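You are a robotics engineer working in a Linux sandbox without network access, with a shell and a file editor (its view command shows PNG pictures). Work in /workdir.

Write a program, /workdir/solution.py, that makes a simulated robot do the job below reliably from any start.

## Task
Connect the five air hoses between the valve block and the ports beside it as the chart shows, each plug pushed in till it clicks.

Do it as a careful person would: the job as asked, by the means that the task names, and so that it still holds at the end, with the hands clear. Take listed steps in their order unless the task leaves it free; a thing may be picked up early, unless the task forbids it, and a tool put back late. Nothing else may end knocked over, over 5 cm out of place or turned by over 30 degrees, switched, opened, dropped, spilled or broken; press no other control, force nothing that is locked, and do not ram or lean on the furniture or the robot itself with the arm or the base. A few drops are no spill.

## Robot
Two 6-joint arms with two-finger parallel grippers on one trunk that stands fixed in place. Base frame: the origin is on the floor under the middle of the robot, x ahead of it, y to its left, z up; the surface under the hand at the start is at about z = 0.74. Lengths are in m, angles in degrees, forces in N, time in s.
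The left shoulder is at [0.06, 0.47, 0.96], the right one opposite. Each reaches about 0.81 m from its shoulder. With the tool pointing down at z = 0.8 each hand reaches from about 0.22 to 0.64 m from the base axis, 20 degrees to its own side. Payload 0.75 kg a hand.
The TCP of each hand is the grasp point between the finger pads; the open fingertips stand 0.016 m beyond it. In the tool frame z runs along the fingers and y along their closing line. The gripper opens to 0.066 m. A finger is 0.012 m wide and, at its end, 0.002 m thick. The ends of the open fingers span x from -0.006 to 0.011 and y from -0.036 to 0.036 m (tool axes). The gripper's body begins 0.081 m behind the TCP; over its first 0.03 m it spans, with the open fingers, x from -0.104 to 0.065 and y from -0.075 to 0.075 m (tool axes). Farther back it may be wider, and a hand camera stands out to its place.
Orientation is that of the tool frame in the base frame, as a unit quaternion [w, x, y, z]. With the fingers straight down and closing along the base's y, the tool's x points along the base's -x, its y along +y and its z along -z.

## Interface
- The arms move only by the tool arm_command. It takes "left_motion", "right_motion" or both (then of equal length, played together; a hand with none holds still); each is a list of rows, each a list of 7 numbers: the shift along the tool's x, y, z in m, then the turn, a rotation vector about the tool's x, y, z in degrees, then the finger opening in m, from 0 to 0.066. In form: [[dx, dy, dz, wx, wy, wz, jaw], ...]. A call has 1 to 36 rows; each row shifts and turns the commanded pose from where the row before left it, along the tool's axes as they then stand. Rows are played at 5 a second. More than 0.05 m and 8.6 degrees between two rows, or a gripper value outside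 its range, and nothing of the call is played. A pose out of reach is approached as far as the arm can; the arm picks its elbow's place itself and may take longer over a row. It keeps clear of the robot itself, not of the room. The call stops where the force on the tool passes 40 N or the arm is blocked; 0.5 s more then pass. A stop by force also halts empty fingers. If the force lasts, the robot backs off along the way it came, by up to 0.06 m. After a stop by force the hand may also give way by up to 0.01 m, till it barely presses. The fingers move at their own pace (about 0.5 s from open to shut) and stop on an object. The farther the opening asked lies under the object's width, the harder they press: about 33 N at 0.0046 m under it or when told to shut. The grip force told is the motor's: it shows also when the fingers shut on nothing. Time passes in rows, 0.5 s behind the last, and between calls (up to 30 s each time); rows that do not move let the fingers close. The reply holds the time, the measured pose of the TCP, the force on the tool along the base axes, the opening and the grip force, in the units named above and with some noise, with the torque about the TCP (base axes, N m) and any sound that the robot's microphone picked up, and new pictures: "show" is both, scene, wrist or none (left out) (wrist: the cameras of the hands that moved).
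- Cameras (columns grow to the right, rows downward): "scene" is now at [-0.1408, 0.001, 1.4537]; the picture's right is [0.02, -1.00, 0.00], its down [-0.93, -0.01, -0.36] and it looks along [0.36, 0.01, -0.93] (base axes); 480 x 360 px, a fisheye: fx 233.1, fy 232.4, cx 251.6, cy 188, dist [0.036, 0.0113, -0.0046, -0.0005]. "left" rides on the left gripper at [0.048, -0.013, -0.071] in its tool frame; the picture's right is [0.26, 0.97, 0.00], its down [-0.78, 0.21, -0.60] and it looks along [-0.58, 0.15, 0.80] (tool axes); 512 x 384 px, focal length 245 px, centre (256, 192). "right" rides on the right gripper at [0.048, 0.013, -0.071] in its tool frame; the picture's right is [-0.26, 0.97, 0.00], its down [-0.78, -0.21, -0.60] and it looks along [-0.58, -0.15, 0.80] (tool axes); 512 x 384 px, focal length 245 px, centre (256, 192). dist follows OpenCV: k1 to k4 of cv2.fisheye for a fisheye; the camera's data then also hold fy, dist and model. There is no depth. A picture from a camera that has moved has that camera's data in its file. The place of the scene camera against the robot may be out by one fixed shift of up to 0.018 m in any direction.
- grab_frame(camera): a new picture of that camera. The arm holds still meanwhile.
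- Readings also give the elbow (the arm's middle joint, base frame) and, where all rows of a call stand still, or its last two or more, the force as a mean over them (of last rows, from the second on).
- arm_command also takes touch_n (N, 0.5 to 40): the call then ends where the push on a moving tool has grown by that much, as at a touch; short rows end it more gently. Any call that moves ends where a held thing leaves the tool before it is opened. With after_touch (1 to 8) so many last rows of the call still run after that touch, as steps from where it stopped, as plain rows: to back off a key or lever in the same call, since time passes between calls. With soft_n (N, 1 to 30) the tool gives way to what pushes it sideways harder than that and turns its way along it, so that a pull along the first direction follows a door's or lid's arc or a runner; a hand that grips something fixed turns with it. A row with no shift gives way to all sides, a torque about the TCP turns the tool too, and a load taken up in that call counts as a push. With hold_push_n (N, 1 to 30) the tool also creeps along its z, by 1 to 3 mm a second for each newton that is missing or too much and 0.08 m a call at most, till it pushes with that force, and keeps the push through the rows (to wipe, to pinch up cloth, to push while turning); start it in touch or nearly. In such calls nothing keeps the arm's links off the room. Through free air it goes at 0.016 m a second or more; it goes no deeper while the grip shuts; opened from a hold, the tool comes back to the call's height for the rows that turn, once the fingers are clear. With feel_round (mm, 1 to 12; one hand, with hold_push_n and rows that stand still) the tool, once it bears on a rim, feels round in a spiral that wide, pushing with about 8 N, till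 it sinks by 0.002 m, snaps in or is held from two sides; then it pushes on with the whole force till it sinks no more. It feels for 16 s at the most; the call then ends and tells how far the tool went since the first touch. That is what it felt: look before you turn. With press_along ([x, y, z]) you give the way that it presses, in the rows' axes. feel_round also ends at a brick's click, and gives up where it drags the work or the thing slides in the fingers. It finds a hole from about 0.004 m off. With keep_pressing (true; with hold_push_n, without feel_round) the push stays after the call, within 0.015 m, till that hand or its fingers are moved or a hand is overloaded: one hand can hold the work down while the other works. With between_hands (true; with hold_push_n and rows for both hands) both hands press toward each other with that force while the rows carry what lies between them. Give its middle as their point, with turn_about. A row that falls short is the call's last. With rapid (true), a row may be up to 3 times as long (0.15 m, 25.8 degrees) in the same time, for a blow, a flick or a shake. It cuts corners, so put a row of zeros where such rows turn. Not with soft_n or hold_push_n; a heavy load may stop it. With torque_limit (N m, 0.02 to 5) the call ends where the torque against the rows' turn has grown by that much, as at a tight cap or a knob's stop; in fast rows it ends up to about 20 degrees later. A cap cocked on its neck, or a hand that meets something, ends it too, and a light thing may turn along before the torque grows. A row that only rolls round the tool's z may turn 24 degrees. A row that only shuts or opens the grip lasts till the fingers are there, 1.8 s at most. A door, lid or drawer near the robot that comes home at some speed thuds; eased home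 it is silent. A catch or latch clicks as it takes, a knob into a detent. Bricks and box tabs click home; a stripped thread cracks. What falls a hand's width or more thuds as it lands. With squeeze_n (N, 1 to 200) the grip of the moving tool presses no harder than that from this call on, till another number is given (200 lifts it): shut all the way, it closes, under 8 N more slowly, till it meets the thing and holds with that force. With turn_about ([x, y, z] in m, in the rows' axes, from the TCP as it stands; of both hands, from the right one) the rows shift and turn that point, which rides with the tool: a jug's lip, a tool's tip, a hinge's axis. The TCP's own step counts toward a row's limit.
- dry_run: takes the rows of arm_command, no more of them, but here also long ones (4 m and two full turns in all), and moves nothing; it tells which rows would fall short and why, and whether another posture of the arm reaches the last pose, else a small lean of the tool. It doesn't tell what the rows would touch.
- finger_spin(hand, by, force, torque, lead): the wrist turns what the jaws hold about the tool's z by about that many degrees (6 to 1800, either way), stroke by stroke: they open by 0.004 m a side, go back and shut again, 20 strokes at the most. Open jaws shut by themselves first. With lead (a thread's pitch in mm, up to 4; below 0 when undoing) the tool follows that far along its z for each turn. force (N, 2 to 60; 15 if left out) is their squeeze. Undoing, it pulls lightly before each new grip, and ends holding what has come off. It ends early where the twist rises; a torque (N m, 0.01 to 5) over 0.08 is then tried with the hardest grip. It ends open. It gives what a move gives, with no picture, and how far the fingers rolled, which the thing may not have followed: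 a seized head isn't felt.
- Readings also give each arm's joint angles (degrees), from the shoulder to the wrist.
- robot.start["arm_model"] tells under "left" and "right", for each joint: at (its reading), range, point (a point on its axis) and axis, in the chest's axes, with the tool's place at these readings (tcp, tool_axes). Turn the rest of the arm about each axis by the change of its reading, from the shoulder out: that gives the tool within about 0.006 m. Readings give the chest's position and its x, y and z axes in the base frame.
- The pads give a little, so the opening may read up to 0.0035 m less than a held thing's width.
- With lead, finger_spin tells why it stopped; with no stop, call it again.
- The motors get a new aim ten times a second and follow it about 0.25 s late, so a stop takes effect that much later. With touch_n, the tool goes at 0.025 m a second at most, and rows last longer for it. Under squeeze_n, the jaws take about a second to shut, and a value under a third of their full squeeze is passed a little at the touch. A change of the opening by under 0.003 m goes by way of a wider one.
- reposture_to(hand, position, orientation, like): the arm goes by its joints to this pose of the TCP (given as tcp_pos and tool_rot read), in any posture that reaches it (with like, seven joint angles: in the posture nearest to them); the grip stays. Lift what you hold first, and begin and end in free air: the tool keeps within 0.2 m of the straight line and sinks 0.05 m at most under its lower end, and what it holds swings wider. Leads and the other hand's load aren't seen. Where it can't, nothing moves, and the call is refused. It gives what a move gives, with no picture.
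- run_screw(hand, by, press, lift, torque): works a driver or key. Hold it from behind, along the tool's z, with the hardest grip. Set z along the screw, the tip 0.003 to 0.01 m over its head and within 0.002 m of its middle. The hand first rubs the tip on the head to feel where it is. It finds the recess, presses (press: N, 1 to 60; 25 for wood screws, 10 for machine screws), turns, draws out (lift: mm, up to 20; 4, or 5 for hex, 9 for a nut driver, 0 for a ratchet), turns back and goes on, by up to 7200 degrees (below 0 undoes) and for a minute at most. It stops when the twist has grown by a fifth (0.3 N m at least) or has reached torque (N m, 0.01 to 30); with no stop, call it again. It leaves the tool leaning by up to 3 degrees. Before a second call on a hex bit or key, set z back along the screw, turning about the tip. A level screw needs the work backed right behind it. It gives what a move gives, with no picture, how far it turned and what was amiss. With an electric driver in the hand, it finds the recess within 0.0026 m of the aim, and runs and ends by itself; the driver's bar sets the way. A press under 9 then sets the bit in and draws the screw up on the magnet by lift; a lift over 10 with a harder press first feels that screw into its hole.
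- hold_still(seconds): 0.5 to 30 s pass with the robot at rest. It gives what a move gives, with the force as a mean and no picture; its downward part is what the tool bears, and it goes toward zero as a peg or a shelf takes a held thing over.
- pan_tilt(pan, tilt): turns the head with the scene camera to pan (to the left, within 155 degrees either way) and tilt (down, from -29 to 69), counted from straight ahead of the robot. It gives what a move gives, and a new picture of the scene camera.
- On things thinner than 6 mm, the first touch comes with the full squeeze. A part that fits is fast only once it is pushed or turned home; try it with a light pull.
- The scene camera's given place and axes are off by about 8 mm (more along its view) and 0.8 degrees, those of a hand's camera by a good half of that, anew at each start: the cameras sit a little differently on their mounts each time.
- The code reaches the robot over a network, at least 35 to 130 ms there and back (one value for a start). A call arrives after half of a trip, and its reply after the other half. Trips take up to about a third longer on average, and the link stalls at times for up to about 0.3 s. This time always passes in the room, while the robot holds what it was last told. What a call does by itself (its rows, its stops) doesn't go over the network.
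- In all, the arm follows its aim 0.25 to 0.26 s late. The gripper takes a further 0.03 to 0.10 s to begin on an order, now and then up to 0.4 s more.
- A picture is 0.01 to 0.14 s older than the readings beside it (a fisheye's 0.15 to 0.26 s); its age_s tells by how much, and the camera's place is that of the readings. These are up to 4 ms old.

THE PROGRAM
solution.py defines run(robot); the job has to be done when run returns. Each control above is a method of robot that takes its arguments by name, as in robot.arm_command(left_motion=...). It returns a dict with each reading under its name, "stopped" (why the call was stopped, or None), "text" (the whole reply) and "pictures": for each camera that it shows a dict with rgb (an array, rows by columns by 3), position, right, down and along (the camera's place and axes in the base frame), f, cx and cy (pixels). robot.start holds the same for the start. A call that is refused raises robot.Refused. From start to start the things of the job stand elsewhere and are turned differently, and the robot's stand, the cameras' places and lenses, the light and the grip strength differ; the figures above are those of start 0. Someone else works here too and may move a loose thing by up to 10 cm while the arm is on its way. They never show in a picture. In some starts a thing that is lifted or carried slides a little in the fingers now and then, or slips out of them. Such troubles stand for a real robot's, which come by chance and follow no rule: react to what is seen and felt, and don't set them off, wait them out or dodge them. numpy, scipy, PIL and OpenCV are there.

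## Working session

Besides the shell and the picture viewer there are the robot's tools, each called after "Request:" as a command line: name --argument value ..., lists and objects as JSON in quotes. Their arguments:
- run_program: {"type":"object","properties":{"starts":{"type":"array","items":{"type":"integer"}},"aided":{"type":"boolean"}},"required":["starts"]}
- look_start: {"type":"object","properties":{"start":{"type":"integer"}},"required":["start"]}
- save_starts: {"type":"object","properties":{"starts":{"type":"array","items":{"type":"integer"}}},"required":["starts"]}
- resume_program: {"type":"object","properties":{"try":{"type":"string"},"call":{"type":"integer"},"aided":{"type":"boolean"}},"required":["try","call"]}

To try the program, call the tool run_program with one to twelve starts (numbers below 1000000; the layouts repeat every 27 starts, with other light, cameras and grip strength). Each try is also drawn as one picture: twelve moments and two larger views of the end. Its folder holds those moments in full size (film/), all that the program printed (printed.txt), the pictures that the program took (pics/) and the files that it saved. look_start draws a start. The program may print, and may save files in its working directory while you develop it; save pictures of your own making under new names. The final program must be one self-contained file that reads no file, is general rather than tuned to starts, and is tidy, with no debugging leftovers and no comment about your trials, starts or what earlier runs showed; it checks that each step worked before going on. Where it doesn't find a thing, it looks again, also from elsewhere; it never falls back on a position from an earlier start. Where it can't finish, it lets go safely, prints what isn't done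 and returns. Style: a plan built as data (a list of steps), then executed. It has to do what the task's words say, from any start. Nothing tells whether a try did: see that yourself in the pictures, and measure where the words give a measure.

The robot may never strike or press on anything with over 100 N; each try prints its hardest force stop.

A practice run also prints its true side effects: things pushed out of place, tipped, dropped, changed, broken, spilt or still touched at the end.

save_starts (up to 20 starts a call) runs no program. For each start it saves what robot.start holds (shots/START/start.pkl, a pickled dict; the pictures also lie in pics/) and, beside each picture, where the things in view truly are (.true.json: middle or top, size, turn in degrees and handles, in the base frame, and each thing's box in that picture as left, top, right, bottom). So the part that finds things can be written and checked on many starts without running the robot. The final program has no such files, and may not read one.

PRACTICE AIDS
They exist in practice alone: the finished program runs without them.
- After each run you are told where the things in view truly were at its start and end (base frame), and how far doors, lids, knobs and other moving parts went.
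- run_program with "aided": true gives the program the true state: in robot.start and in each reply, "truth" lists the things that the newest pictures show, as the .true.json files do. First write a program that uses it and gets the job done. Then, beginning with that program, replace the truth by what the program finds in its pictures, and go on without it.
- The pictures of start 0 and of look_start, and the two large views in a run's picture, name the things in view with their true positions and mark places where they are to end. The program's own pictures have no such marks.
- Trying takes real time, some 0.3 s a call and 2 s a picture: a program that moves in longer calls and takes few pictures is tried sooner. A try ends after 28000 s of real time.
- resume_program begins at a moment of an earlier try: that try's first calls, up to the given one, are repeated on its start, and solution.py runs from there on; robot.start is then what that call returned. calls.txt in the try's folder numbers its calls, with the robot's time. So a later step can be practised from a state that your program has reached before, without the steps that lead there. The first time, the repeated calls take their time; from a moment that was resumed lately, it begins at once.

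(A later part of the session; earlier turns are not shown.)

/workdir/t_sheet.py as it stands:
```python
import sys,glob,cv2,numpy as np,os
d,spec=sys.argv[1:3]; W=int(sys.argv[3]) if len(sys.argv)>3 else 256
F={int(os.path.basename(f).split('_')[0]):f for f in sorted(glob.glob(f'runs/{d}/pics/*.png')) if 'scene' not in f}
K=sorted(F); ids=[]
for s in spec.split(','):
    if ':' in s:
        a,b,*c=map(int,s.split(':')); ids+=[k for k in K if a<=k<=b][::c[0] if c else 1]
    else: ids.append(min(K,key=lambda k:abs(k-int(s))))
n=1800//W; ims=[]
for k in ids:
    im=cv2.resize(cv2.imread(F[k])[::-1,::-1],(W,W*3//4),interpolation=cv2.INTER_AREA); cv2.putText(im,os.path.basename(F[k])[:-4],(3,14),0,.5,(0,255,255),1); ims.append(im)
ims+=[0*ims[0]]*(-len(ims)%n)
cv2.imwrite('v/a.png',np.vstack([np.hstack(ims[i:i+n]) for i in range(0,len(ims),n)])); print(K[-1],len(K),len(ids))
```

Request:
run_program --starts '[254,281,234,235,236,237,238,239,241,242,243,244]'

```text
start 254: the program ran to its end; ended at 1618 s after 667 calls; force stops 0; side effects: none; picture: runs/039_start254/film.png
truly, at the start (base frame, m): blue air hose middle [0.456, 0.044, 0.743]; blue hose plug middle [0.469, 0.276, 0.748], turned 176.0 degrees; blue hose plug middle [0.44, -0.188, 0.748], turned 171.0 degrees; white air hose middle [0.45, -0.181, 0.744]; white hose plug middle [0.411, 0.047, 0.748], turned -178.0 degrees; white hose plug middle [0.497, -0.409, 0.748], turned -170.0 degrees; red air hose middle [0.434, -0.062, 0.745]; red hose plug middle [0.498, 0.157, 0.748], turned 180.0 degrees; red hose plug middle [0.34, -0.275, 0.748], turned 158.0 degrees; green air hose middle [0.374, -0.211, 0.743]; green hose plug middle [0.338, 0.019, 0.748], turned -173.0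 degrees; green hose plug middle [0.41, -0.441, 0.748], turned -172.0 degrees; yellow air hose middle [0.374, -0.079, 0.743]; yellow hose plug middle [0.338, 0.15, 0.748], turned -168.0 degrees; yellow hose plug middle [0.431, -0.304, 0.748], turned -165.0 degrees
truly, at the end (base frame, m): blue air hose middle [0.388, 0.082, 0.759]; blue hose plug middle [0.499, 0.195, 0.785], turned 90.0 degrees; blue hose plug middle [0.499, -0.025, 0.785], turned -90.0 degrees; white air hose middle [0.412, -0.14, 0.763]; white hose plug middle [0.499, 0.02, 0.785], turned 89.0 degrees; red air hose middle [0.443, -0.011, 0.766]; red hose plug middle [0.499, 0.105, 0.785], turned -90.0 degrees; red hose plug middle [0.499, -0.07, 0.785], turned -90.0 degrees; green air hose middle [0.383, -0.227, 0.76]; green hose plug middle [0.499, -0.31, 0.785], turned -90.0 degrees; yellow air hose middle [0.393, -0.247, 0.764]; yellow hose plug middle [0.499, -0.115, 0.785], turned 90.0 degrees; yellow hose plug middle [0.499, -0.375, 0.785], turned -90.0 degrees; red-banded pack middle [0.307, -0.624, 0.765], turned 0.0 degrees; blue-banded pack middle [0.392, -0.624, 0.765], turned 0.0 degrees; five-cup stack middle [0.52, 0.58, 0.773], turned -115.0 degrees
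  trouble: the left arm was stopped in row 2 (left hand): the held thing left the tool; the commanded pose is now the measured one
  trouble: the right arm was stopped in row 4 (right hand): the held thing left the tool; the commanded pose is now the measured one
white hose: joins 1 and SUCK
blue hose: joins 2 and FOLD
red hose: joins 3 and BACK
yellow hose: joins 4 and EJECT
green hose: joins 5 and BLOW

start 281: the program ran to its end; ended at 1185 s after 550 calls; force stops 0; side effects: none; picture: runs/039_start281/film.png
truly, at the start (base frame, m): blue air hose middle [0.456, 0.044, 0.743]; blue hose plug middle [0.469, 0.276, 0.748], turned 176.0 degrees; blue hose plug middle [0.44, -0.188, 0.748], turned 171.0 degrees; white air hose middle [0.45, -0.181, 0.744]; white hose plug middle [0.411, 0.047, 0.748], turned -178.0 degrees; white hose plug middle [0.497, -0.409, 0.748], turned -170.0 degrees; red air hose middle [0.434, -0.062, 0.745]; red hose plug middle [0.498, 0.157, 0.748], turned 180.0 degrees; red hose plug middle [0.34, -0.275, 0.748], turned 158.0 degrees; green air hose middle [0.374, -0.211, 0.743]; green hose plug middle [0.338, 0.019, 0.748], turned -173.0 degrees; green hose plug middle [0.41, -0.441, 0.748], turned -172.0 degrees; yellow air hose middle [0.374, -0.079, 0.743]; yellow hose plug middle [0.338, 0.15, 0.748], turned -168.0 degrees; yellow hose plug middle [0.431, -0.304, 0.748], turned -165.0 degrees; blue-banded pack middle [0.392, -0.624, 0.765], turned 0.0 degrees
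truly, at the end (base frame, m): blue air hose middle [0.391, 0.079, 0.758]; blue hose plug middle [0.499, 0.195, 0.785], turned 90.0 degrees; blue hose plug middle [0.499, -0.025, 0.785], turned -90.0 degrees; white air hose middle [0.399, -0.123, 0.759]; white hose plug middle [0.499, 0.02, 0.785], turned 90.0 degrees; red air hose middle [0.385, 0.007, 0.761]; red hose plug middle [0.499, 0.105, 0.785], turned 90.0 degrees; red hose plug middle [0.499, -0.07, 0.785], turned -89.0 degrees; green air hose middle [0.387, -0.221, 0.761]; green hose plug middle [0.499, -0.31, 0.785], turned -90.0 degrees; yellow air hose middle [0.393, -0.244, 0.762]; yellow hose plug middle [0.499, -0.115, 0.785], turned 90.0 degrees; yellow hose plug middle [0.499, -0.375, 0.785], turned -90.0 degrees; red-banded pack middle [0.307, -0.624, 0.765], turned 0.0 degrees; blue-banded pack middle [0.392, -0.624, 0.765], turned 0.0 degrees; five-cup stack middle [0.52, 0.58, 0.773], turned -115.0 degrees
white hose: joins 1 and SUCK
blue hose: joins 2 and FOLD
red hose: joins 3 and BACK
yellow hose: joins 4 and EJECT
green hose: joins 5 and BLOW

start 234: the program ran to its end; ended at 5596 s after 2333 calls; force stops 7, the hardest at 56 N; side effects: none; picture: runs/039_start234/film.png
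truly, at the start (base frame, m): blue air hose middle [0.465, -0.098, 0.743]; blue hose plug middle [0.456, 0.135, 0.748], turned -178.0 degrees; blue hose plug middle [0.474, -0.331, 0.748], turned -178.0 degrees; white air hose middle [0.5, -0.023, 0.743]; white hose plug middle [0.504, 0.21, 0.748], turned 179.0 degrees; white hose plug middle [0.497, -0.256, 0.748], turned 179.0 degrees; red air hose middle [0.37, 0.01, 0.743]; red hose plug middle [0.376, 0.243, 0.748], turned 178.0 degrees; red hose plug middle [0.363, -0.223, 0.748], turned 178.0 degrees; green air hose middle [0.312, -0.106, 0.743]; green hose plug middle [0.315, 0.127, 0.748], turned 179.0 degrees; green hose plug middle [0.308, -0.339, 0.748], turned 179.0 degrees; yellow air hose middle [0.296, 0.02, 0.743]; yellow hose plug middle [0.314, 0.252, 0.748], turned 175.0 degrees; yellow hose plug middle [0.277, -0.213, 0.748], turned 175.0 degrees
truly, at the end (base frame, m): blue air hose middle [0.391, 0.128, 0.76]; blue hose plug middle [0.499, 0.025, 0.785], turned -90.0 degrees; white air hose middle [0.368, -0.059, 0.752]; white hose plug middle [0.499, 0.07, 0.785], turned 90.0 degrees; white hose plug middle [0.394, -0.266, 0.748], turned -146.0 degrees; red air hose middle [0.441, 0.082, 0.778]; red hose plug middle [0.499, 0.155, 0.785], turned 90.0 degrees; red hose plug middle [0.499, -0.02, 0.785], turned -90.0 degrees; green air hose middle [0.371, -0.155, 0.746]; green hose plug middle [0.362, -0.087, 0.748], turned 151.0 degrees; green hose plug middle [0.428, -0.161, 0.748], turned -71.0 degrees; yellow air hose middle [0.341, -0.18, 0.753]; yellow hose plug middle [0.498, -0.065, 0.785], turned 90.0 degrees; yellow hose plug middle [0.359, -0.366, 0.748], turned -131.0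 degrees; red-banded pack middle [0.307, -0.574, 0.765], turned 0.0 degrees; blue-banded pack middle [0.392, -0.574, 0.765], turned 0.0 degrees
en the fingers
  trouble: the white hose is not connected
  trouble: no hand can get at the plug
  trouble: no hand can get at the plug
  trouble: no hand can get at the plug
  trouble: no hand can get at the plug
  trouble: something is in the fingers' way
  trouble: the green hose is not connected
  trouble: the right arm was stopped in row 2 (right hand): the force on the tool passed its limit at 40 N (the readings are from after the stop); the commanded pose is now the measured one
  trouble: the right arm was stopped in row 12 (right hand): the force on the tool passed its limit at 42 N (the readings are from after the stop); the commanded pose is now the measured one
  trouble: something is in the fingers' way
  trouble: something is in the fingers' way
  trouble: the yellow hose is not connected
  trouble: something is in the fingers' way
  trouble: something is in the fingers' way
  trouble: something is in the fingers' way
  trouble: the white hose is not connected
  trouble: something is in the fingers' way
  trouble: something is in the fingers' way
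  trouble: something is in the fingers' way
  trouble: the green hose is not connected
  trouble: something is in the fingers' way
  trouble: the right arm was stopped in row 12 (right hand): the force on the tool passed its limit at 46 N (the readings are from after the stop); the commanded pose is now the measured one
  trouble: something is in the fingers' way
  trouble: the yellow hose is not connected
  trouble: something is in the fingers' way
  trouble: something is in the fingers' way
  trouble: something is in the fingers' way
  trouble: the white hose is not connected
  trouble: something is in the fingers' way
  trouble: something is in the fingers' way
  trouble: something is in the fingers' way
  trouble: something is in the fingers' way
  trouble: something is in the fingers' way
  trouble: something is in the fingers' way
  trouble: the green hose is not connected
  trouble: the right arm was stopped in row 6 (right hand): the force on the tool passed its limit at 44 N (the readings are from after the stop); the commanded pose is now the measured one
  trouble: something is in the fingers' way
  trouble: something is in the fingers' way
  trouble: something is in the fingers' way
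  trouble: the yellow hose is not connected
white hose: NOT connected to SUCK
blue hose: joins 2 and FOLD
red hose: joins 3 and BACK
yellow hose: NOT connected to EJECT
green hose: NOT connected to 5 and BLOW

start 235: the program ran to its end; ended at 1169 s after 514 calls; force stops 0; side effects: none; picture: runs/039_start235/film.png
truly, at the start (base frame, m): blue air hose middle [0.467, 0.042, 0.743]; blue hose plug middle [0.464, 0.275, 0.748], turned -179.0 degrees; blue hose plug middle [0.47, -0.191, 0.748], turned -179.0 degrees; white air hose middle [0.418, -0.155, 0.743]; white hose plug middle [0.476, 0.071, 0.748], turned 166.0 degrees; white hose plug middle [0.359, -0.38, 0.748], turned 165.0 degrees; red air hose middle [0.364, 0.028, 0.743]; red hose plug middle [0.386, 0.26, 0.748], turned 175.0 degrees; red hose plug middle [0.34, -0.204, 0.748], turned 174.0 degrees; green air hose middle [0.305, -0.079, 0.744]; green hose plug middle [0.356, 0.145, 0.748], turned 155.0 degrees; green hose plug middle [0.291, -0.31, 0.748], turned 175.0 degrees; yellow air hose middle [0.309, 0.028, 0.743]; yellow hose plug middle [0.334, 0.259, 0.748], turned 172.0 degrees; yellow hose plug middle [0.305, -0.205, 0.748], turned -180.0 degrees
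truly, at the end (base frame, m): blue air hose middle [0.393, 0.135, 0.761]; blue hose plug middle [0.499, 0.025, 0.785], turned -90.0 degrees; white air hose middle [0.396, -0.063, 0.758]; white hose plug middle [0.499, 0.07, 0.785], turned 90.0 degrees; red air hose middle [0.407, 0.041, 0.757]; red hose plug middle [0.499, 0.155, 0.785], turned -90.0 degrees; red hose plug middle [0.499, -0.02, 0.785], turned -90.0 degrees; green air hose middle [0.391, -0.205, 0.765]; green hose plug middle [0.499, -0.11, 0.785], turned -91.0 degrees; green hose plug middle [0.499, -0.26, 0.785], turned -90.0 degrees; yellow air hose middle [0.396, -0.209, 0.765]; yellow hose plug middle [0.499, -0.065, 0.785], turned 90.0 degrees; yellow hose plug middle [0.499, -0.325, 0.785], turned -90.0 degrees; red-banded pack middle [0.307, -0.574, 0.765], turned 0.0 degrees; blue-banded pack middle [0.392, -0.574, 0.765], turned 0.0 degrees; yellow-banded pack middle [0.477, -0.574, 0.765], turned 0.0 degrees
  trouble: the blue plug is no longer where it was seen
  trouble: something is in the fingers' way
white hose: joins 1 and SUCK
blue hose: joins 2 and FOLD
red hose: joins 3 and BACK
yellow hose: joins 4 and EJECT
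green hose: joins 5 and BLOW

start 236: the program ran to its end; ended at 954 s after 436 calls; force stops 0; side effects: none; picture: runs/039_start236/film.png
truly, at the start (base frame, m): blue air hose middle [0.447, -0.015, 0.743]; blue hose plug middle [0.404, 0.213, 0.748], turned -169.0 degrees; blue hose plug middle [0.492, -0.243, 0.748], turned -176.0 degrees; white air hose middle [0.434, -0.18, 0.744]; white hose plug middle [0.498, 0.042, 0.748], turned 160.0 degrees; white hose plug middle [0.391, -0.409, 0.748], turned 166.0 degrees; red air hose middle [0.413, -0.125, 0.744]; red hose plug middle [0.398, 0.108, 0.748], turned -176.0 degrees; red hose plug middle [0.431, -0.357, 0.748], turned -173.0 degrees; green air hose middle [0.321, -0.158, 0.744]; green hose plug middle [0.317, 0.075, 0.748], turned -178.0 degrees; green hose plug middle [0.323, -0.391, 0.748], turned -179.0 degrees; yellow air hose middle [0.309, -0.072, 0.743]; yellow hose plug middle [0.352, 0.157, 0.748], turned 169.0 degrees; yellow hose plug middle [0.267, -0.301, 0.748], turned 169.0 degrees
truly, at the end (base frame, m): blue air hose middle [0.388, 0.029, 0.762]; blue hose plug middle [0.499, 0.145, 0.785], turned 90.0 degrees; blue hose plug middle [0.499, -0.075, 0.785], turned -90.0 degrees; white air hose middle [0.397, -0.171, 0.761]; white hose plug middle [0.499, -0.03, 0.785], turned 87.0 degrees; white hose plug middle [0.499, -0.295, 0.785], turned -90.0 degrees; red air hose middle [0.384, -0.045, 0.76]; red hose plug middle [0.499, 0.055, 0.785], turned 90.0 degrees; green air hose middle [0.383, -0.276, 0.759]; green hose plug middle [0.499, -0.36, 0.785], turned -90.0 degrees; yellow air hose middle [0.393, -0.296, 0.764]; yellow hose plug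 middle [0.499, -0.425, 0.785], turned -90.0 degrees; red-banded pack middle [0.307, -0.674, 0.765], turned 0.0 degrees; blue-banded pack middle [0.392, -0.674, 0.765], turned 0.0 degrees; stiff clear sleeve middle [0.64, 0.495, 0.819], turned -90.0 degrees; yellow-banded pack middle [0.477, -0.674, 0.765], turned 0.0 degrees
white hose: joins 1 and SUCK
blue hose: joins 2 and FOLD
red hose: joins 3 and BACK
yellow hose: joins 4 and EJECT
green hose: joins 5 and BLOW

start 237: the program ran to its end; ended at 1192 s after 525 calls; force stops 0; side effects: none; picture: runs/039_start237/film.png
truly, at the start (base frame, m): blue air hose middle [0.474, 0.039, 0.743]; blue hose plug middle [0.471, 0.272, 0.748], turned 180.0 degrees; blue hose plug middle [0.494, -0.193, 0.748], turned -172.0 degrees; white air hose middle [0.451, -0.077, 0.743]; white hose plug middle [0.425, 0.155, 0.748], turned -173.0 degrees; white hose plug middle [0.478, -0.308, 0.748], turned -174.0 degrees; red air hose middle [0.359, 0.024, 0.744]; red hose plug middle [0.362, 0.256, 0.748], turned 178.0 degrees; red hose plug middle [0.316, -0.201, 0.748], turned 153.0 degrees; green air hose middle [0.348, -0.079, 0.743]; green hose plug middle [0.329, 0.153, 0.748], turned -175.0 degrees; green hose plug middle [0.368, -0.311, 0.748], turned -176.0 degrees; yellow air hose middle [0.308, 0.07, 0.743]; yellow hose plug middle [0.309, 0.303, 0.748], turned 180.0 degrees; yellow hose plug middle [0.306, -0.163, 0.748], turned 178.0 degrees
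truly, at the end (base frame, m): blue air hose middle [0.388, 0.134, 0.759]; blue hose plug middle [0.499, 0.245, 0.785], turned 90.0 degrees; blue hose plug middle [0.499, 0.025, 0.785], turned -90.0 degrees; white air hose middle [0.396, -0.071, 0.76]; white hose plug middle [0.499, 0.07, 0.785], turned 90.0 degrees; red air hose middle [0.436, 0.044, 0.764]; red hose plug middle [0.499, 0.155, 0.785], turned -90.0 degrees; red hose plug middle [0.499, -0.02, 0.785], turned -90.0 degrees; green air hose middle [0.381, -0.188, 0.761]; green hose plug middle [0.499, -0.11, 0.785], turned 90.0 degrees; green hose plug middle [0.499, -0.26, 0.785], turned -90.0 degrees; yellow air hose middle [0.393, -0.195, 0.764]; yellow hose plug middle [0.499, -0.065, 0.785], turned 90.0 degrees; yellow hose plug middle [0.499, -0.325, 0.785], turned -90.0 degrees; red-banded pack middle [0.307, -0.574, 0.765], turned 0.0 degrees; blue-banded pack middle [0.392, -0.574, 0.765], turned 0.0 degrees
  trouble: the fingers do not hold the thing
  trouble: the fingers do not hold the thing
white hose: joins 1 and SUCK
blue hose: joins 2 and FOLD
red hose: joins 3 and BACK
yellow hose: joins 4 and EJECT
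green hose: joins 5 and BLOW

start 238: the program ran to its end; ended at 1139 s after 515 calls; force stops 0; side effects: none; picture: runs/039_start238/film.png
truly, at the start (base frame, m): blue air hose middle [0.455, -0.076, 0.743]; blue hose plug middle [0.467, 0.153, 0.748], turned 165.0 degrees; blue hose plug middle [0.466, -0.307, 0.748], turned 179.0 degrees; white air hose middle [0.445, -0.153, 0.744]; white hose plug middle [0.496, 0.074, 0.748], turned 168.0 degrees; white hose plug middle [0.402, -0.382, 0.748], turned 168.0 degrees; red air hose middle [0.478, 0.041, 0.743]; red hose plug middle [0.473, 0.274, 0.748], turned -179.0 degrees; red hose plug middle [0.483, -0.192, 0.748], turned 179.0 degrees; green air hose middle [0.417, -0.026, 0.743]; green hose plug middle [0.417, 0.207, 0.748], turned -180.0 degrees; green hose plug middle [0.399, -0.257, 0.748], turned 169.0 degrees; yellow air hose middle [0.283, 0.054, 0.743]; yellow hose plug middle [0.276, 0.287, 0.748], turned -178.0 degrees; yellow hose plug middle [0.29, -0.179, 0.748], turned -178.0 degrees
truly, at the end (base frame, m): blue air hose middle [0.388, 0.137, 0.76]; blue hose plug middle [0.499, 0.245, 0.785], turned 90.0 degrees; blue hose plug middle [0.499, 0.025, 0.785], turned -90.0 degrees; white air hose middle [0.394, -0.063, 0.764]; white hose plug middle [0.499, 0.07, 0.785], turned 90.0 degrees; red air hose middle [0.393, 0.039, 0.764]; red hose plug middle [0.499, 0.155, 0.785], turned 80.0 degrees; red hose plug middle [0.499, -0.02, 0.785], turned -90.0 degrees; green air hose middle [0.383, -0.196, 0.76]; yellow air hose middle [0.393, -0.196, 0.766]; yellow hose plug middle [0.499, -0.065, 0.785], turned 90.0 degrees; yellow hose plug middle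 [0.499, -0.325, 0.785], turned -90.0 degrees; red-banded pack middle [0.307, -0.574, 0.765], turned 0.0 degrees; blue-banded pack middle [0.392, -0.574, 0.765], turned 0.0 degrees; yellow-banded pack middle [0.477, -0.574, 0.765], turned 0.0 degrees; five-cup stack middle [0.52, 0.63, 0.773], turned -115.0 degrees
white hose: joins 1 and SUCK
blue hose: joins 2 and FOLD
red hose: joins 3 and BACK
yellow hose: joins 4 and EJECT
green hose: joins 5 and BLOW

start 239: the program ran to its end; ended at 1494 s after 655 calls; force stops 0; side effects: none; picture: runs/039_start239/film.png
truly, at the start (base frame, m): blue air hose middle [0.447, 0.129, 0.744]; blue hose plug middle [0.418, 0.36, 0.748], turned -172.0 degrees; blue hose plug middle [0.483, -0.101, 0.748], turned -167.0 degrees; white air hose middle [0.468, 0.034, 0.743]; white hose plug middle [0.493, 0.265, 0.748], turned 174.0 degrees; white hose plug middle [0.446, -0.198, 0.748], turned 177.0 degrees; red air hose middle [0.371, 0.085, 0.743]; red hose plug middle [0.371, 0.318, 0.748], turned 179.0 degrees; red hose plug middle [0.353, -0.146, 0.748], turned 164.0 degrees; green air hose middle [0.36, -0.058, 0.743]; green hose plug middle [0.32, 0.171, 0.748], turned -170.0 degrees; green hose plug middle [0.399, -0.288, 0.748], turned -171.0 degrees; yellow air hose middle [0.284, 0.015, 0.743]; yellow hose plug middle [0.303, 0.247, 0.748], turned 175.0 degrees; yellow hose plug middle [0.264, -0.217, 0.748], turned 175.0 degrees; air line chart middle [0.719, 0.094, 0.923], turned -80.0 degrees
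truly, at the end (base frame, m): blue air hose middle [0.431, 0.235, 0.777]; blue hose plug middle [0.499, 0.125, 0.785], turned -90.0 degrees; white air hose middle [0.416, 0.031, 0.77]; white hose plug middle [0.498, 0.17, 0.785], turned 180.0 degrees; white hose plug middle [0.499, -0.095, 0.785], turned -90.0 degrees; red air hose middle [0.383, 0.165, 0.76]; red hose plug middle [0.499, 0.08, 0.785], turned -90.0 degrees; green air hose middle [0.381, -0.089, 0.76]; green hose plug middle [0.499, -0.01, 0.785], turned 89.0 degrees; yellow air hose middle [0.393, -0.096, 0.765]; yellow hose plug middle [0.499, 0.035, 0.785], turned 90.0 degrees; yellow hose plug middle [0.499, -0.225, 0.785], turned -90.0 degrees; red-banded pack middle [0.307, -0.474, 0.765], turned 0.0 degrees; blue-banded pack middle [0.392, -0.474, 0.765], turned 0.0 degrees; yellow-banded pack middle [0.477, -0.474, 0.765], turned 0.0 degrees; green-banded pack middle [0.562, -0.474, 0.765], turned 0.0 degrees
  trouble: the fingers do not hold the thing
  trouble: something is in the fingers' way
  trouble: something is in the fingers' way
  trouble: the left arm was stopped in row 2 (left hand): the held thing left the tool; the commanded pose is now the measured one
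  trouble: the yellow plug is no longer where it was seen
  trouble: the yellow plug is no longer where it was seen
  trouble: the fingers do not hold the thing
white hose: joins 1 and SUCK
blue hose: joins 2 and FOLD
red hose: joins 3 and BACK
yellow hose: joins 4 and EJECT
green hose: joins 5 and BLOW

start 241: the program ran to its end; ended at 1034 s after 464 calls; force stops 0; side effects: none; picture: runs/039_start241/film.png
truly, at the start (base frame, m): blue air hose middle [0.468, 0.139, 0.743]; blue hose plug middle [0.496, 0.37, 0.748], turned 173.0 degrees; blue hose plug middle [0.437, -0.092, 0.748], turned 172.0 degrees; white air hose middle [0.411, -0.077, 0.744]; white hose plug middle [0.458, 0.149, 0.748], turned 161.0 degrees; white hose plug middle [0.394, -0.309, 0.748], turned 178.0 degrees; red air hose middle [0.382, 0.116, 0.743]; red hose plug middle [0.436, 0.341, 0.748], turned 174.0 degrees; red hose plug middle [0.351, -0.112, 0.748], turned -178.0 degrees; green air hose middle [0.419, 0.045, 0.744]; green hose plug middle [0.388, 0.272, 0.748], turned 180.0 degrees; green hose plug middle [0.42, -0.184, 0.748], turned 175.0 degrees; yellow air hose middle [0.301, 0.096, 0.743]; yellow hose plug middle [0.304, 0.329, 0.748], turned 179.0 degrees; yellow hose plug middle [0.298, -0.137, 0.748], turned 179.0 degrees
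truly, at the end (base frame, m): blue air hose middle [0.387, 0.181, 0.761]; blue hose plug middle [0.499, 0.075, 0.785], turned -90.0 degrees; white air hose middle [0.395, -0.012, 0.764]; white hose plug middle [0.499, 0.12, 0.785], turned 90.0 degrees; red air hose middle [0.384, 0.099, 0.764]; red hose plug middle [0.499, 0.205, 0.785], turned 90.0 degrees; red hose plug middle [0.499, 0.03, 0.785], turned -90.0 degrees; green air hose middle [0.385, -0.141, 0.764]; green hose plug middle [0.499, -0.06, 0.785], turned 90.0 degrees; yellow air hose middle [0.393, -0.143, 0.762]; yellow hose plug middle [0.499, -0.015, 0.785], turned 90.0 degrees; yellow hose plug middle [0.499, -0.275, 0.785], turned -90.0 degrees; red-banded pack middle [0.307, -0.524, 0.765], turned 0.0 degrees; blue-banded pack middle [0.392, -0.524, 0.765], turned 0.0 degrees; yellow-banded pack middle [0.477, -0.524, 0.765], turned 0.0 degrees; green-banded pack middle [0.562, -0.524, 0.765], turned 0.0 degrees
white hose: joins 1 and SUCK
blue hose: joins 2 and FOLD
red hose: joins 3 and BACK
yellow hose: joins 4 and EJECT
green hose: joins 5 and BLOW

start 242: the program ran to its end; ended at 1185 s after 516 calls; force stops 0; side effects: none; picture: runs/039_start242/film.png
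truly, at the start (base frame, m): blue air hose middle [0.465, 0.092, 0.743]; blue hose plug middle [0.452, 0.325, 0.748], turned -177.0 degrees; blue hose plug middle [0.478, -0.141, 0.748], turned -177.0 degrees; white air hose middle [0.453, -0.054, 0.743]; white hose plug middle [0.422, 0.176, 0.748], turned -172.0 degrees; white hose plug middle [0.485, -0.285, 0.748], turned -172.0 degrees; red air hose middle [0.387, 0.073, 0.743]; red hose plug middle [0.391, 0.306, 0.748], turned 179.0 degrees; red hose plug middle [0.383, -0.16, 0.748], turned 179.0 degrees; green air hose middle [0.356, -0.027, 0.743]; green hose plug middle [0.335, 0.205, 0.748], turned -175.0 degrees; green hose plug middle [0.377, -0.26, 0.748], turned -175.0 degrees; yellow air hose middle [0.273, 0.026, 0.743]; yellow hose plug middle [0.273, 0.259, 0.748], turned -180.0 degrees; yellow hose plug middle [0.274, -0.207, 0.748], turned -180.0 degrees; air line chart middle [0.707, 0.096, 0.923], turned -94.0 degrees
truly, at the end (base frame, m): blue air hose middle [0.387, 0.183, 0.76]; blue hose plug middle [0.499, 0.075, 0.785], turned -90.0 degrees; white air hose middle [0.395, -0.011, 0.76]; white hose plug middle [0.499, 0.12, 0.785], turned 90.0 degrees; red air hose middle [0.382, 0.112, 0.763]; red hose plug middle [0.499, 0.205, 0.785], turned 90.0 degrees; red hose plug middle [0.499, 0.03, 0.785], turned -90.0 degrees; green air hose middle [0.381, -0.136, 0.76]; green hose plug middle [0.499, -0.06, 0.785], turned 90.0 degrees; green hose plug middle [0.499, -0.21, 0.785], turned -90.0 degrees; yellow air hose middle [0.393, -0.145, 0.765]; yellow hose plug middle [0.499, -0.015, 0.785], turned 89.0 degrees; yellow hose plug middle [0.499, -0.275, 0.785], turned -90.0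 degrees; red-banded pack middle [0.307, -0.524, 0.765], turned 0.0 degrees; blue-banded pack middle [0.392, -0.524, 0.765], turned 0.0 degrees; yellow-banded pack middle [0.477, -0.524, 0.765], turned 0.0 degrees
  trouble: the fingers do not hold the thing
white hose: joins 1 and SUCK
blue hose: joins 2 and FOLD
red hose: joins 3 and BACK
yellow hose: joins 4 and EJECT
green hose: joins 5 and BLOW

start 243: the program ran to its end; ended at 1412 s after 567 calls; force stops 0; side effects: none; picture: runs/039_start243/film.png
truly, at the start (base frame, m): blue air hose middle [0.455, 0.072, 0.743]; blue hose plug middle [0.475, 0.303, 0.748], turned 173.0 degrees; blue hose plug middle [0.431, -0.16, 0.748], turned 176.0 degrees; white air hose middle [0.461, -0.173, 0.743]; white hose plug middle [0.496, 0.057, 0.748], turned 172.0 degrees; white hose plug middle [0.427, -0.404, 0.748], turned 172.0 degrees; red air hose middle [0.425, 0.092, 0.744]; red hose plug middle [0.377, 0.32, 0.748], turned -167.0 degrees; red hose plug middle [0.481, -0.134, 0.748], turned -165.0 degrees; green air hose middle [0.347, -0.065, 0.743]; green hose plug middle [0.335, 0.168, 0.748], turned -177.0 degrees; green hose plug middle [0.359, -0.297, 0.748], turned -177.0 degrees; yellow air hose middle [0.291, -0.002, 0.743]; yellow hose plug middle [0.287, 0.231, 0.748], turned -179.0 degrees; yellow hose plug middle [0.294, -0.235, 0.748], turned -179.0 degrees
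truly, at the end (base frame, m): blue air hose middle [0.387, 0.135, 0.76]; blue hose plug middle [0.499, 0.025, 0.785], turned -91.0 degrees; white air hose middle [0.395, -0.059, 0.763]; white hose plug middle [0.499, 0.07, 0.785], turned 91.0 degrees; red air hose middle [0.385, 0.054, 0.759]; red hose plug middle [0.499, 0.155, 0.785], turned 90.0 degrees; red hose plug middle [0.499, -0.02, 0.785], turned -90.0 degrees; green air hose middle [0.381, -0.187, 0.76]; green hose plug middle [0.499, -0.11, 0.785], turned 89.0 degrees; yellow air hose middle [0.393, -0.195, 0.765]; yellow hose plug middle [0.499, -0.065, 0.785], turned 90.0 degrees; yellow hose plug middle [0.499, -0.325, 0.785], turned -90.0 degrees; red-banded pack middle [0.307, -0.574, 0.765], turned 0.0 degrees; blue-banded pack middle [0.392, -0.575, 0.765], turned 0.0 degrees; yellow-banded pack middle [0.477, -0.574, 0.765], turned 0.0 degrees; five-cup stack middle [0.52, 0.63, 0.773], turned -115.0 degrees
white hose: joins 1 and SUCK
blue hose: joins 2 and FOLD
red hose: joins 3 and BACK
yellow hose: joins 4 and EJECT
green hose: joins 5 and BLOW

start 244: the program ran to its end; ended at 1280 s after 566 calls; force stops 0; side effects: none; picture: runs/039_start244/film.png
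truly, at the start (base frame, m): blue air hose middle [0.481, 0.16, 0.744]; blue hose plug middle [0.498, 0.391, 0.748], turned 178.0 degrees; blue hose plug middle [0.475, -0.071, 0.748], turned -170.0 degrees; white air hose middle [0.488, 0.087, 0.744]; white hose plug middle [0.487, 0.319, 0.748], turned 180.0 degrees; white hose plug middle [0.487, -0.145, 0.748], turned 179.0 degrees; red air hose middle [0.433, 0.063, 0.743]; red hose plug middle [0.414, 0.295, 0.748], turned -175.0 degrees; red hose plug middle [0.452, -0.169, 0.748], turned -175.0 degrees; green air hose middle [0.441, -0.063, 0.743]; green hose plug middle [0.43, 0.167, 0.752], turned -167.0 degrees; green hose plug middle [0.419, -0.295, 0.748], turned 173.0 degrees; yellow air hose middle [0.291, 0.174, 0.743]; yellow hose plug middle [0.291, 0.407, 0.748], turned 180.0 degrees; yellow hose plug middle [0.29, -0.059, 0.748], turned 180.0 degrees
truly, at the end (base frame, m): blue air hose middle [0.39, 0.223, 0.759]; blue hose plug middle [0.499, 0.125, 0.785], turned -90.0 degrees; white air hose middle [0.395, 0.034, 0.764]; white hose plug middle [0.499, 0.17, 0.785], turned 90.0 degrees; white hose plug middle [0.499, -0.095, 0.785], turned -90.0 degrees; red air hose middle [0.41, 0.137, 0.76]; red hose plug middle [0.499, 0.08, 0.785], turned -89.0 degrees; green air hose middle [0.386, -0.102, 0.764]; green hose plug middle [0.499, -0.01, 0.785], turned -90.0 degrees; yellow air hose middle [0.392, -0.098, 0.769]; yellow hose plug middle [0.499, 0.035, 0.785], turned 90.0 degrees; red-banded pack middle [0.307, -0.474, 0.765], turned 0.0 degrees; blue-banded pack middle [0.392, -0.474, 0.765], turned 0.0 degrees; yellow-banded pack middle [0.477, -0.474, 0.765], turned 0.0 degrees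; green-banded pack middle [0.562, -0.474, 0.765], turned 0.0 degrees; order carton left bottom flap middle [0.335, -0.71, 0.749], turned to 0.0 degrees (shut 90.0, open 0.0)
truly, parts that move: order carton left bottom flap turns from 90 (shut) to 0 (open) degrees: 0 at the start, 0 to 0 on the way, 0 at the end
  trouble: the right arm was stopped in row 2 (right hand): the held thing left the tool; the commanded pose is now the measured one
  trouble: the right arm was stopped in row 2 (right hand): the held thing left the tool; the commanded pose is now the measured one
  trouble: a connected hose lies between the fingers
white hose: joins 1 and SUCK
blue hose: joins 2 and FOLD
red hose: joins 3 and BACK
yellow hose: joins 4 and EJECT
green hose: joins 5 and BLOW
```

```bash
cd /workdir && cut -c1-130 runs/039_start234/printed.txt | head -50; python t_sheet.py 039_start234 0:130 256
```

```text
  trouble: something is in the fingers' way
  trouble: the white plug is no longer where it was seen
  trouble: something is in the fingers' way
  trouble: something is in the fingers' way
  trouble: the red plug is no longer where it was seen
  trouble: something is in the fingers' way
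  trouble: something is in the fingers' way
  trouble: something is in the fingers' way
  trouble: something is in the fingers' way
  trouble: a connected hose lies between the fingers
  trouble: the white hose is not connected
  trouble: no hand can get at the plug
  trouble: no hand can get at the plug
  trouble: no hand can get at the plug
  trouble: no hand can get at the plug
  trouble: something is in the fingers' way
  trouble: the green hose is not connected
  trouble: the right arm was stopped in row 2 (right hand): the force on the tool passed its limit at 40 N (the readings are from 
  trouble: the right arm was stopped in row 12 (right hand): the force on the tool passed its limit at 42 N (the readings are from
  trouble: something is in the fingers' way
  trouble: something is in the fingers' way
  trouble: the yellow hose is not connected
  trouble: something is in the fingers' way
  trouble: something is in the fingers' way
  trouble: something is in the fingers' way
  trouble: the white hose is not connected
  trouble: something is in the fingers' way
  trouble: something is in the fingers' way
  trouble: something is in the fingers' way
  trouble: the green hose is not connected
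  trouble: something is in the fingers' way
  trouble: the right arm was stopped in row 12 (right hand): the force on the tool passed its limit at 46 N (the readings are from
  trouble: something is in the fingers' way
  trouble: the yellow hose is not connected
  trouble: something is in the fingers' way
  trouble: something is in the fingers' way
  trouble: something is in the fingers' way
  trouble: the white hose is not connected
  trouble: something is in the fingers' way
  trouble: something is in the fingers' way
  trouble: something is in the fingers' way
  trouble: something is in the fingers' way
  trouble: something is in the fingers' way
  trouble: something is in the fingers' way
  trouble: the green hose is not connected
  trouble: the right arm was stopped in row 6 (right hand): the force on the tool passed its limit at 44 N (the readings are from 
  trouble: something is in the fingers' way
  trouble: something is in the fingers' way
  trouble: something is in the fingers' way
  trouble: the yellow hose is not connected
2417 633 46
```

View /workdir/v/a.png

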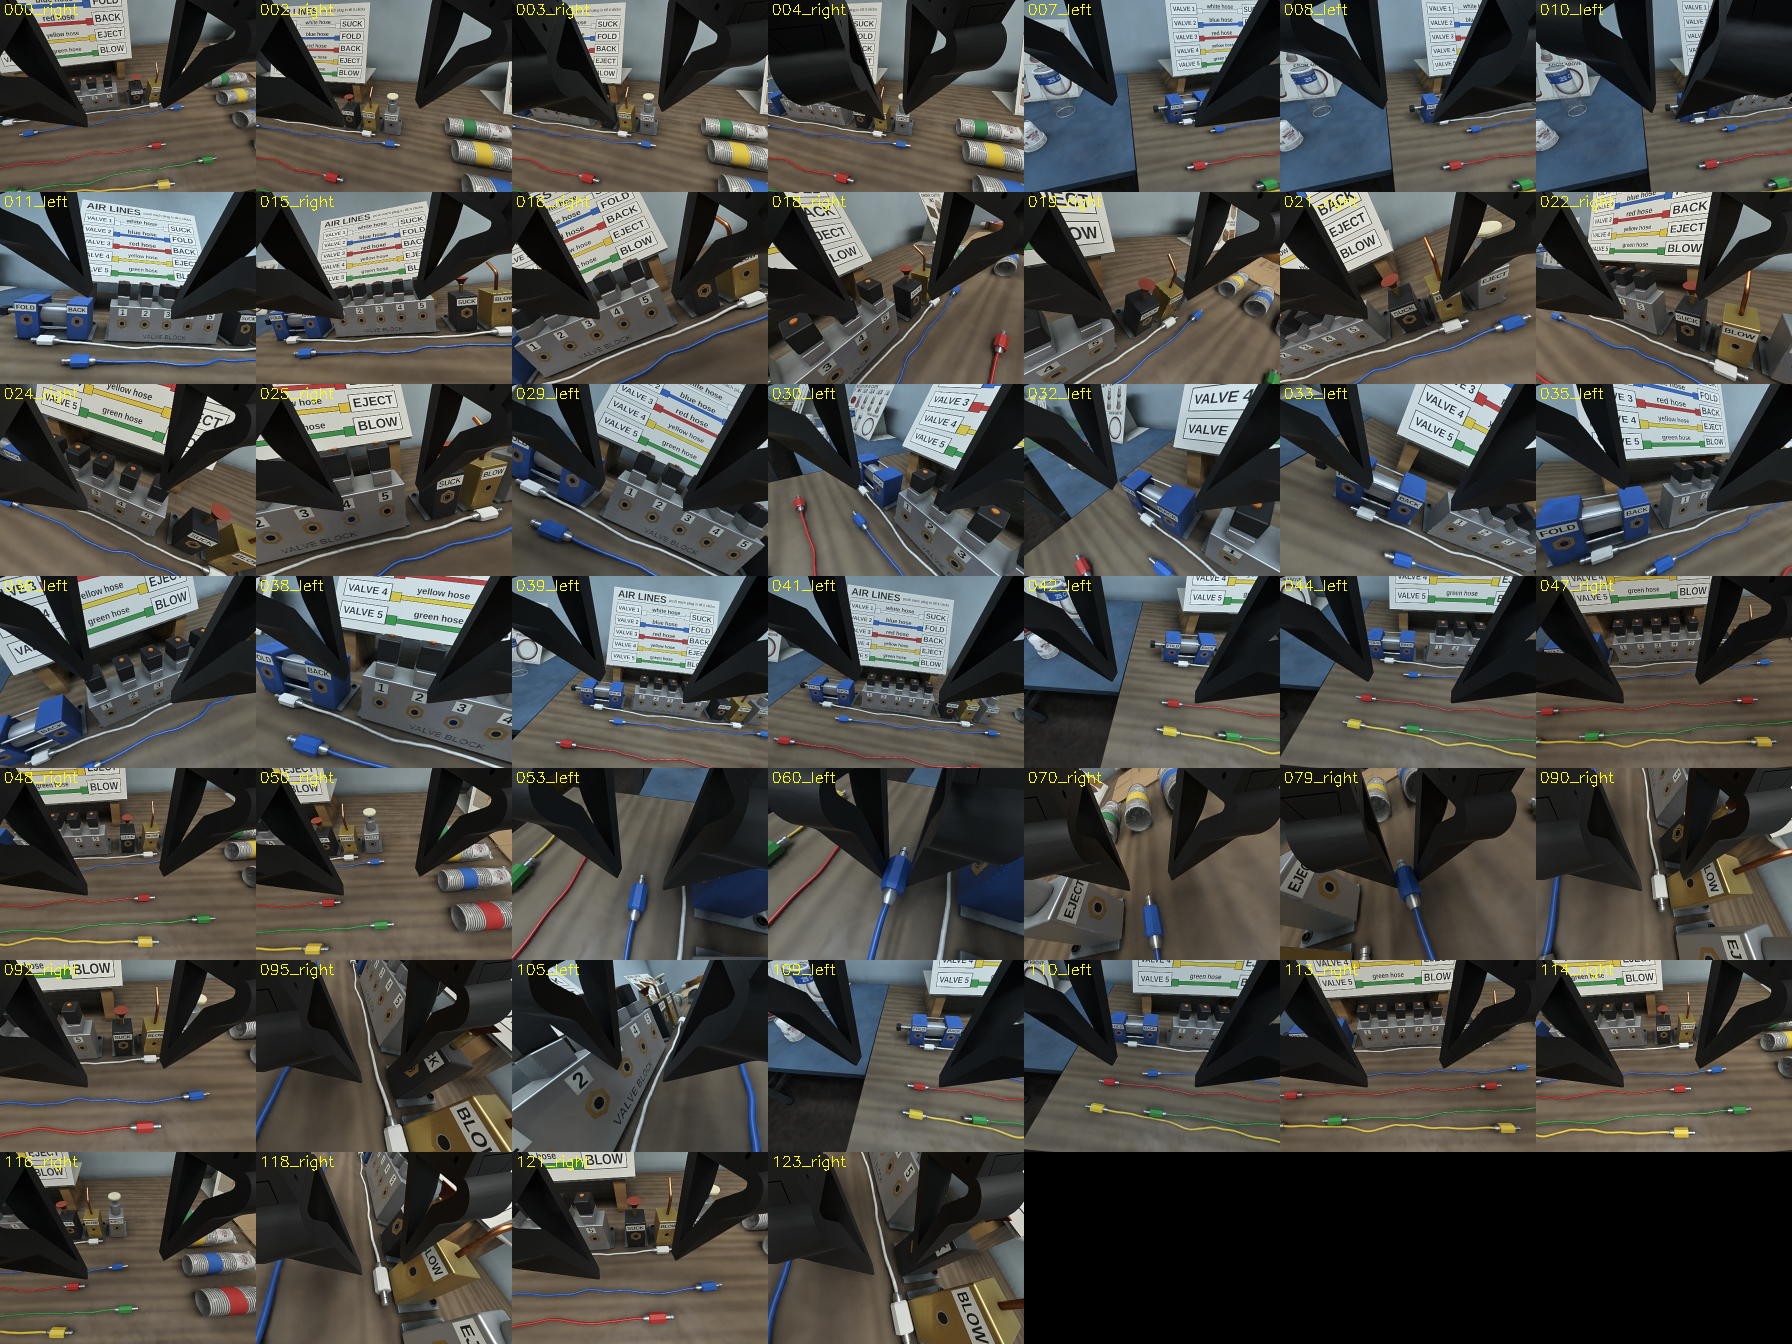

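```bash
cd /workdir && python t_sheet.py 039_start234 124:330 225
```

```text
2417 633 52
```

View /workdir/v/a.png

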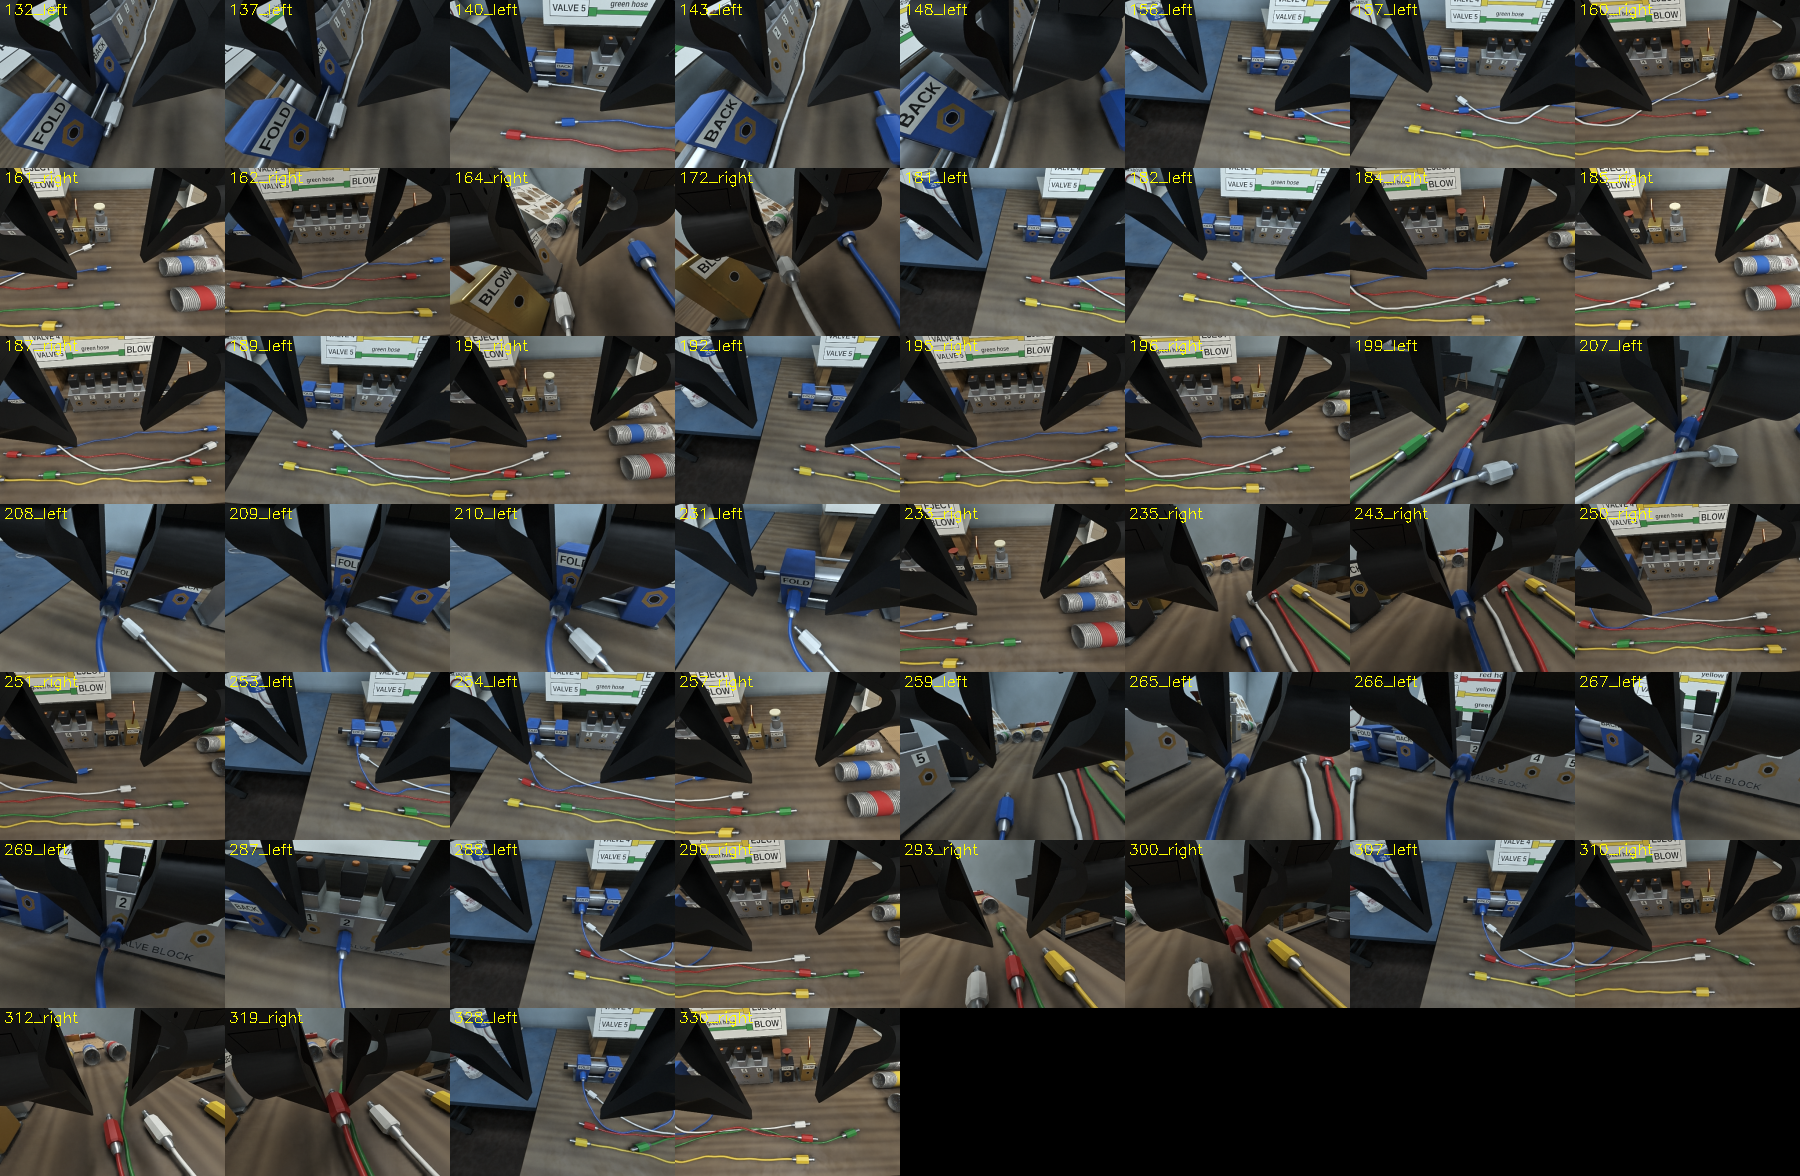

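Request:
save_starts --starts '[234]'

```text
shots/234: start.pkl, pics/000_scene.true.json, pics/000_right.true.json, pics/000_left.true.json
```

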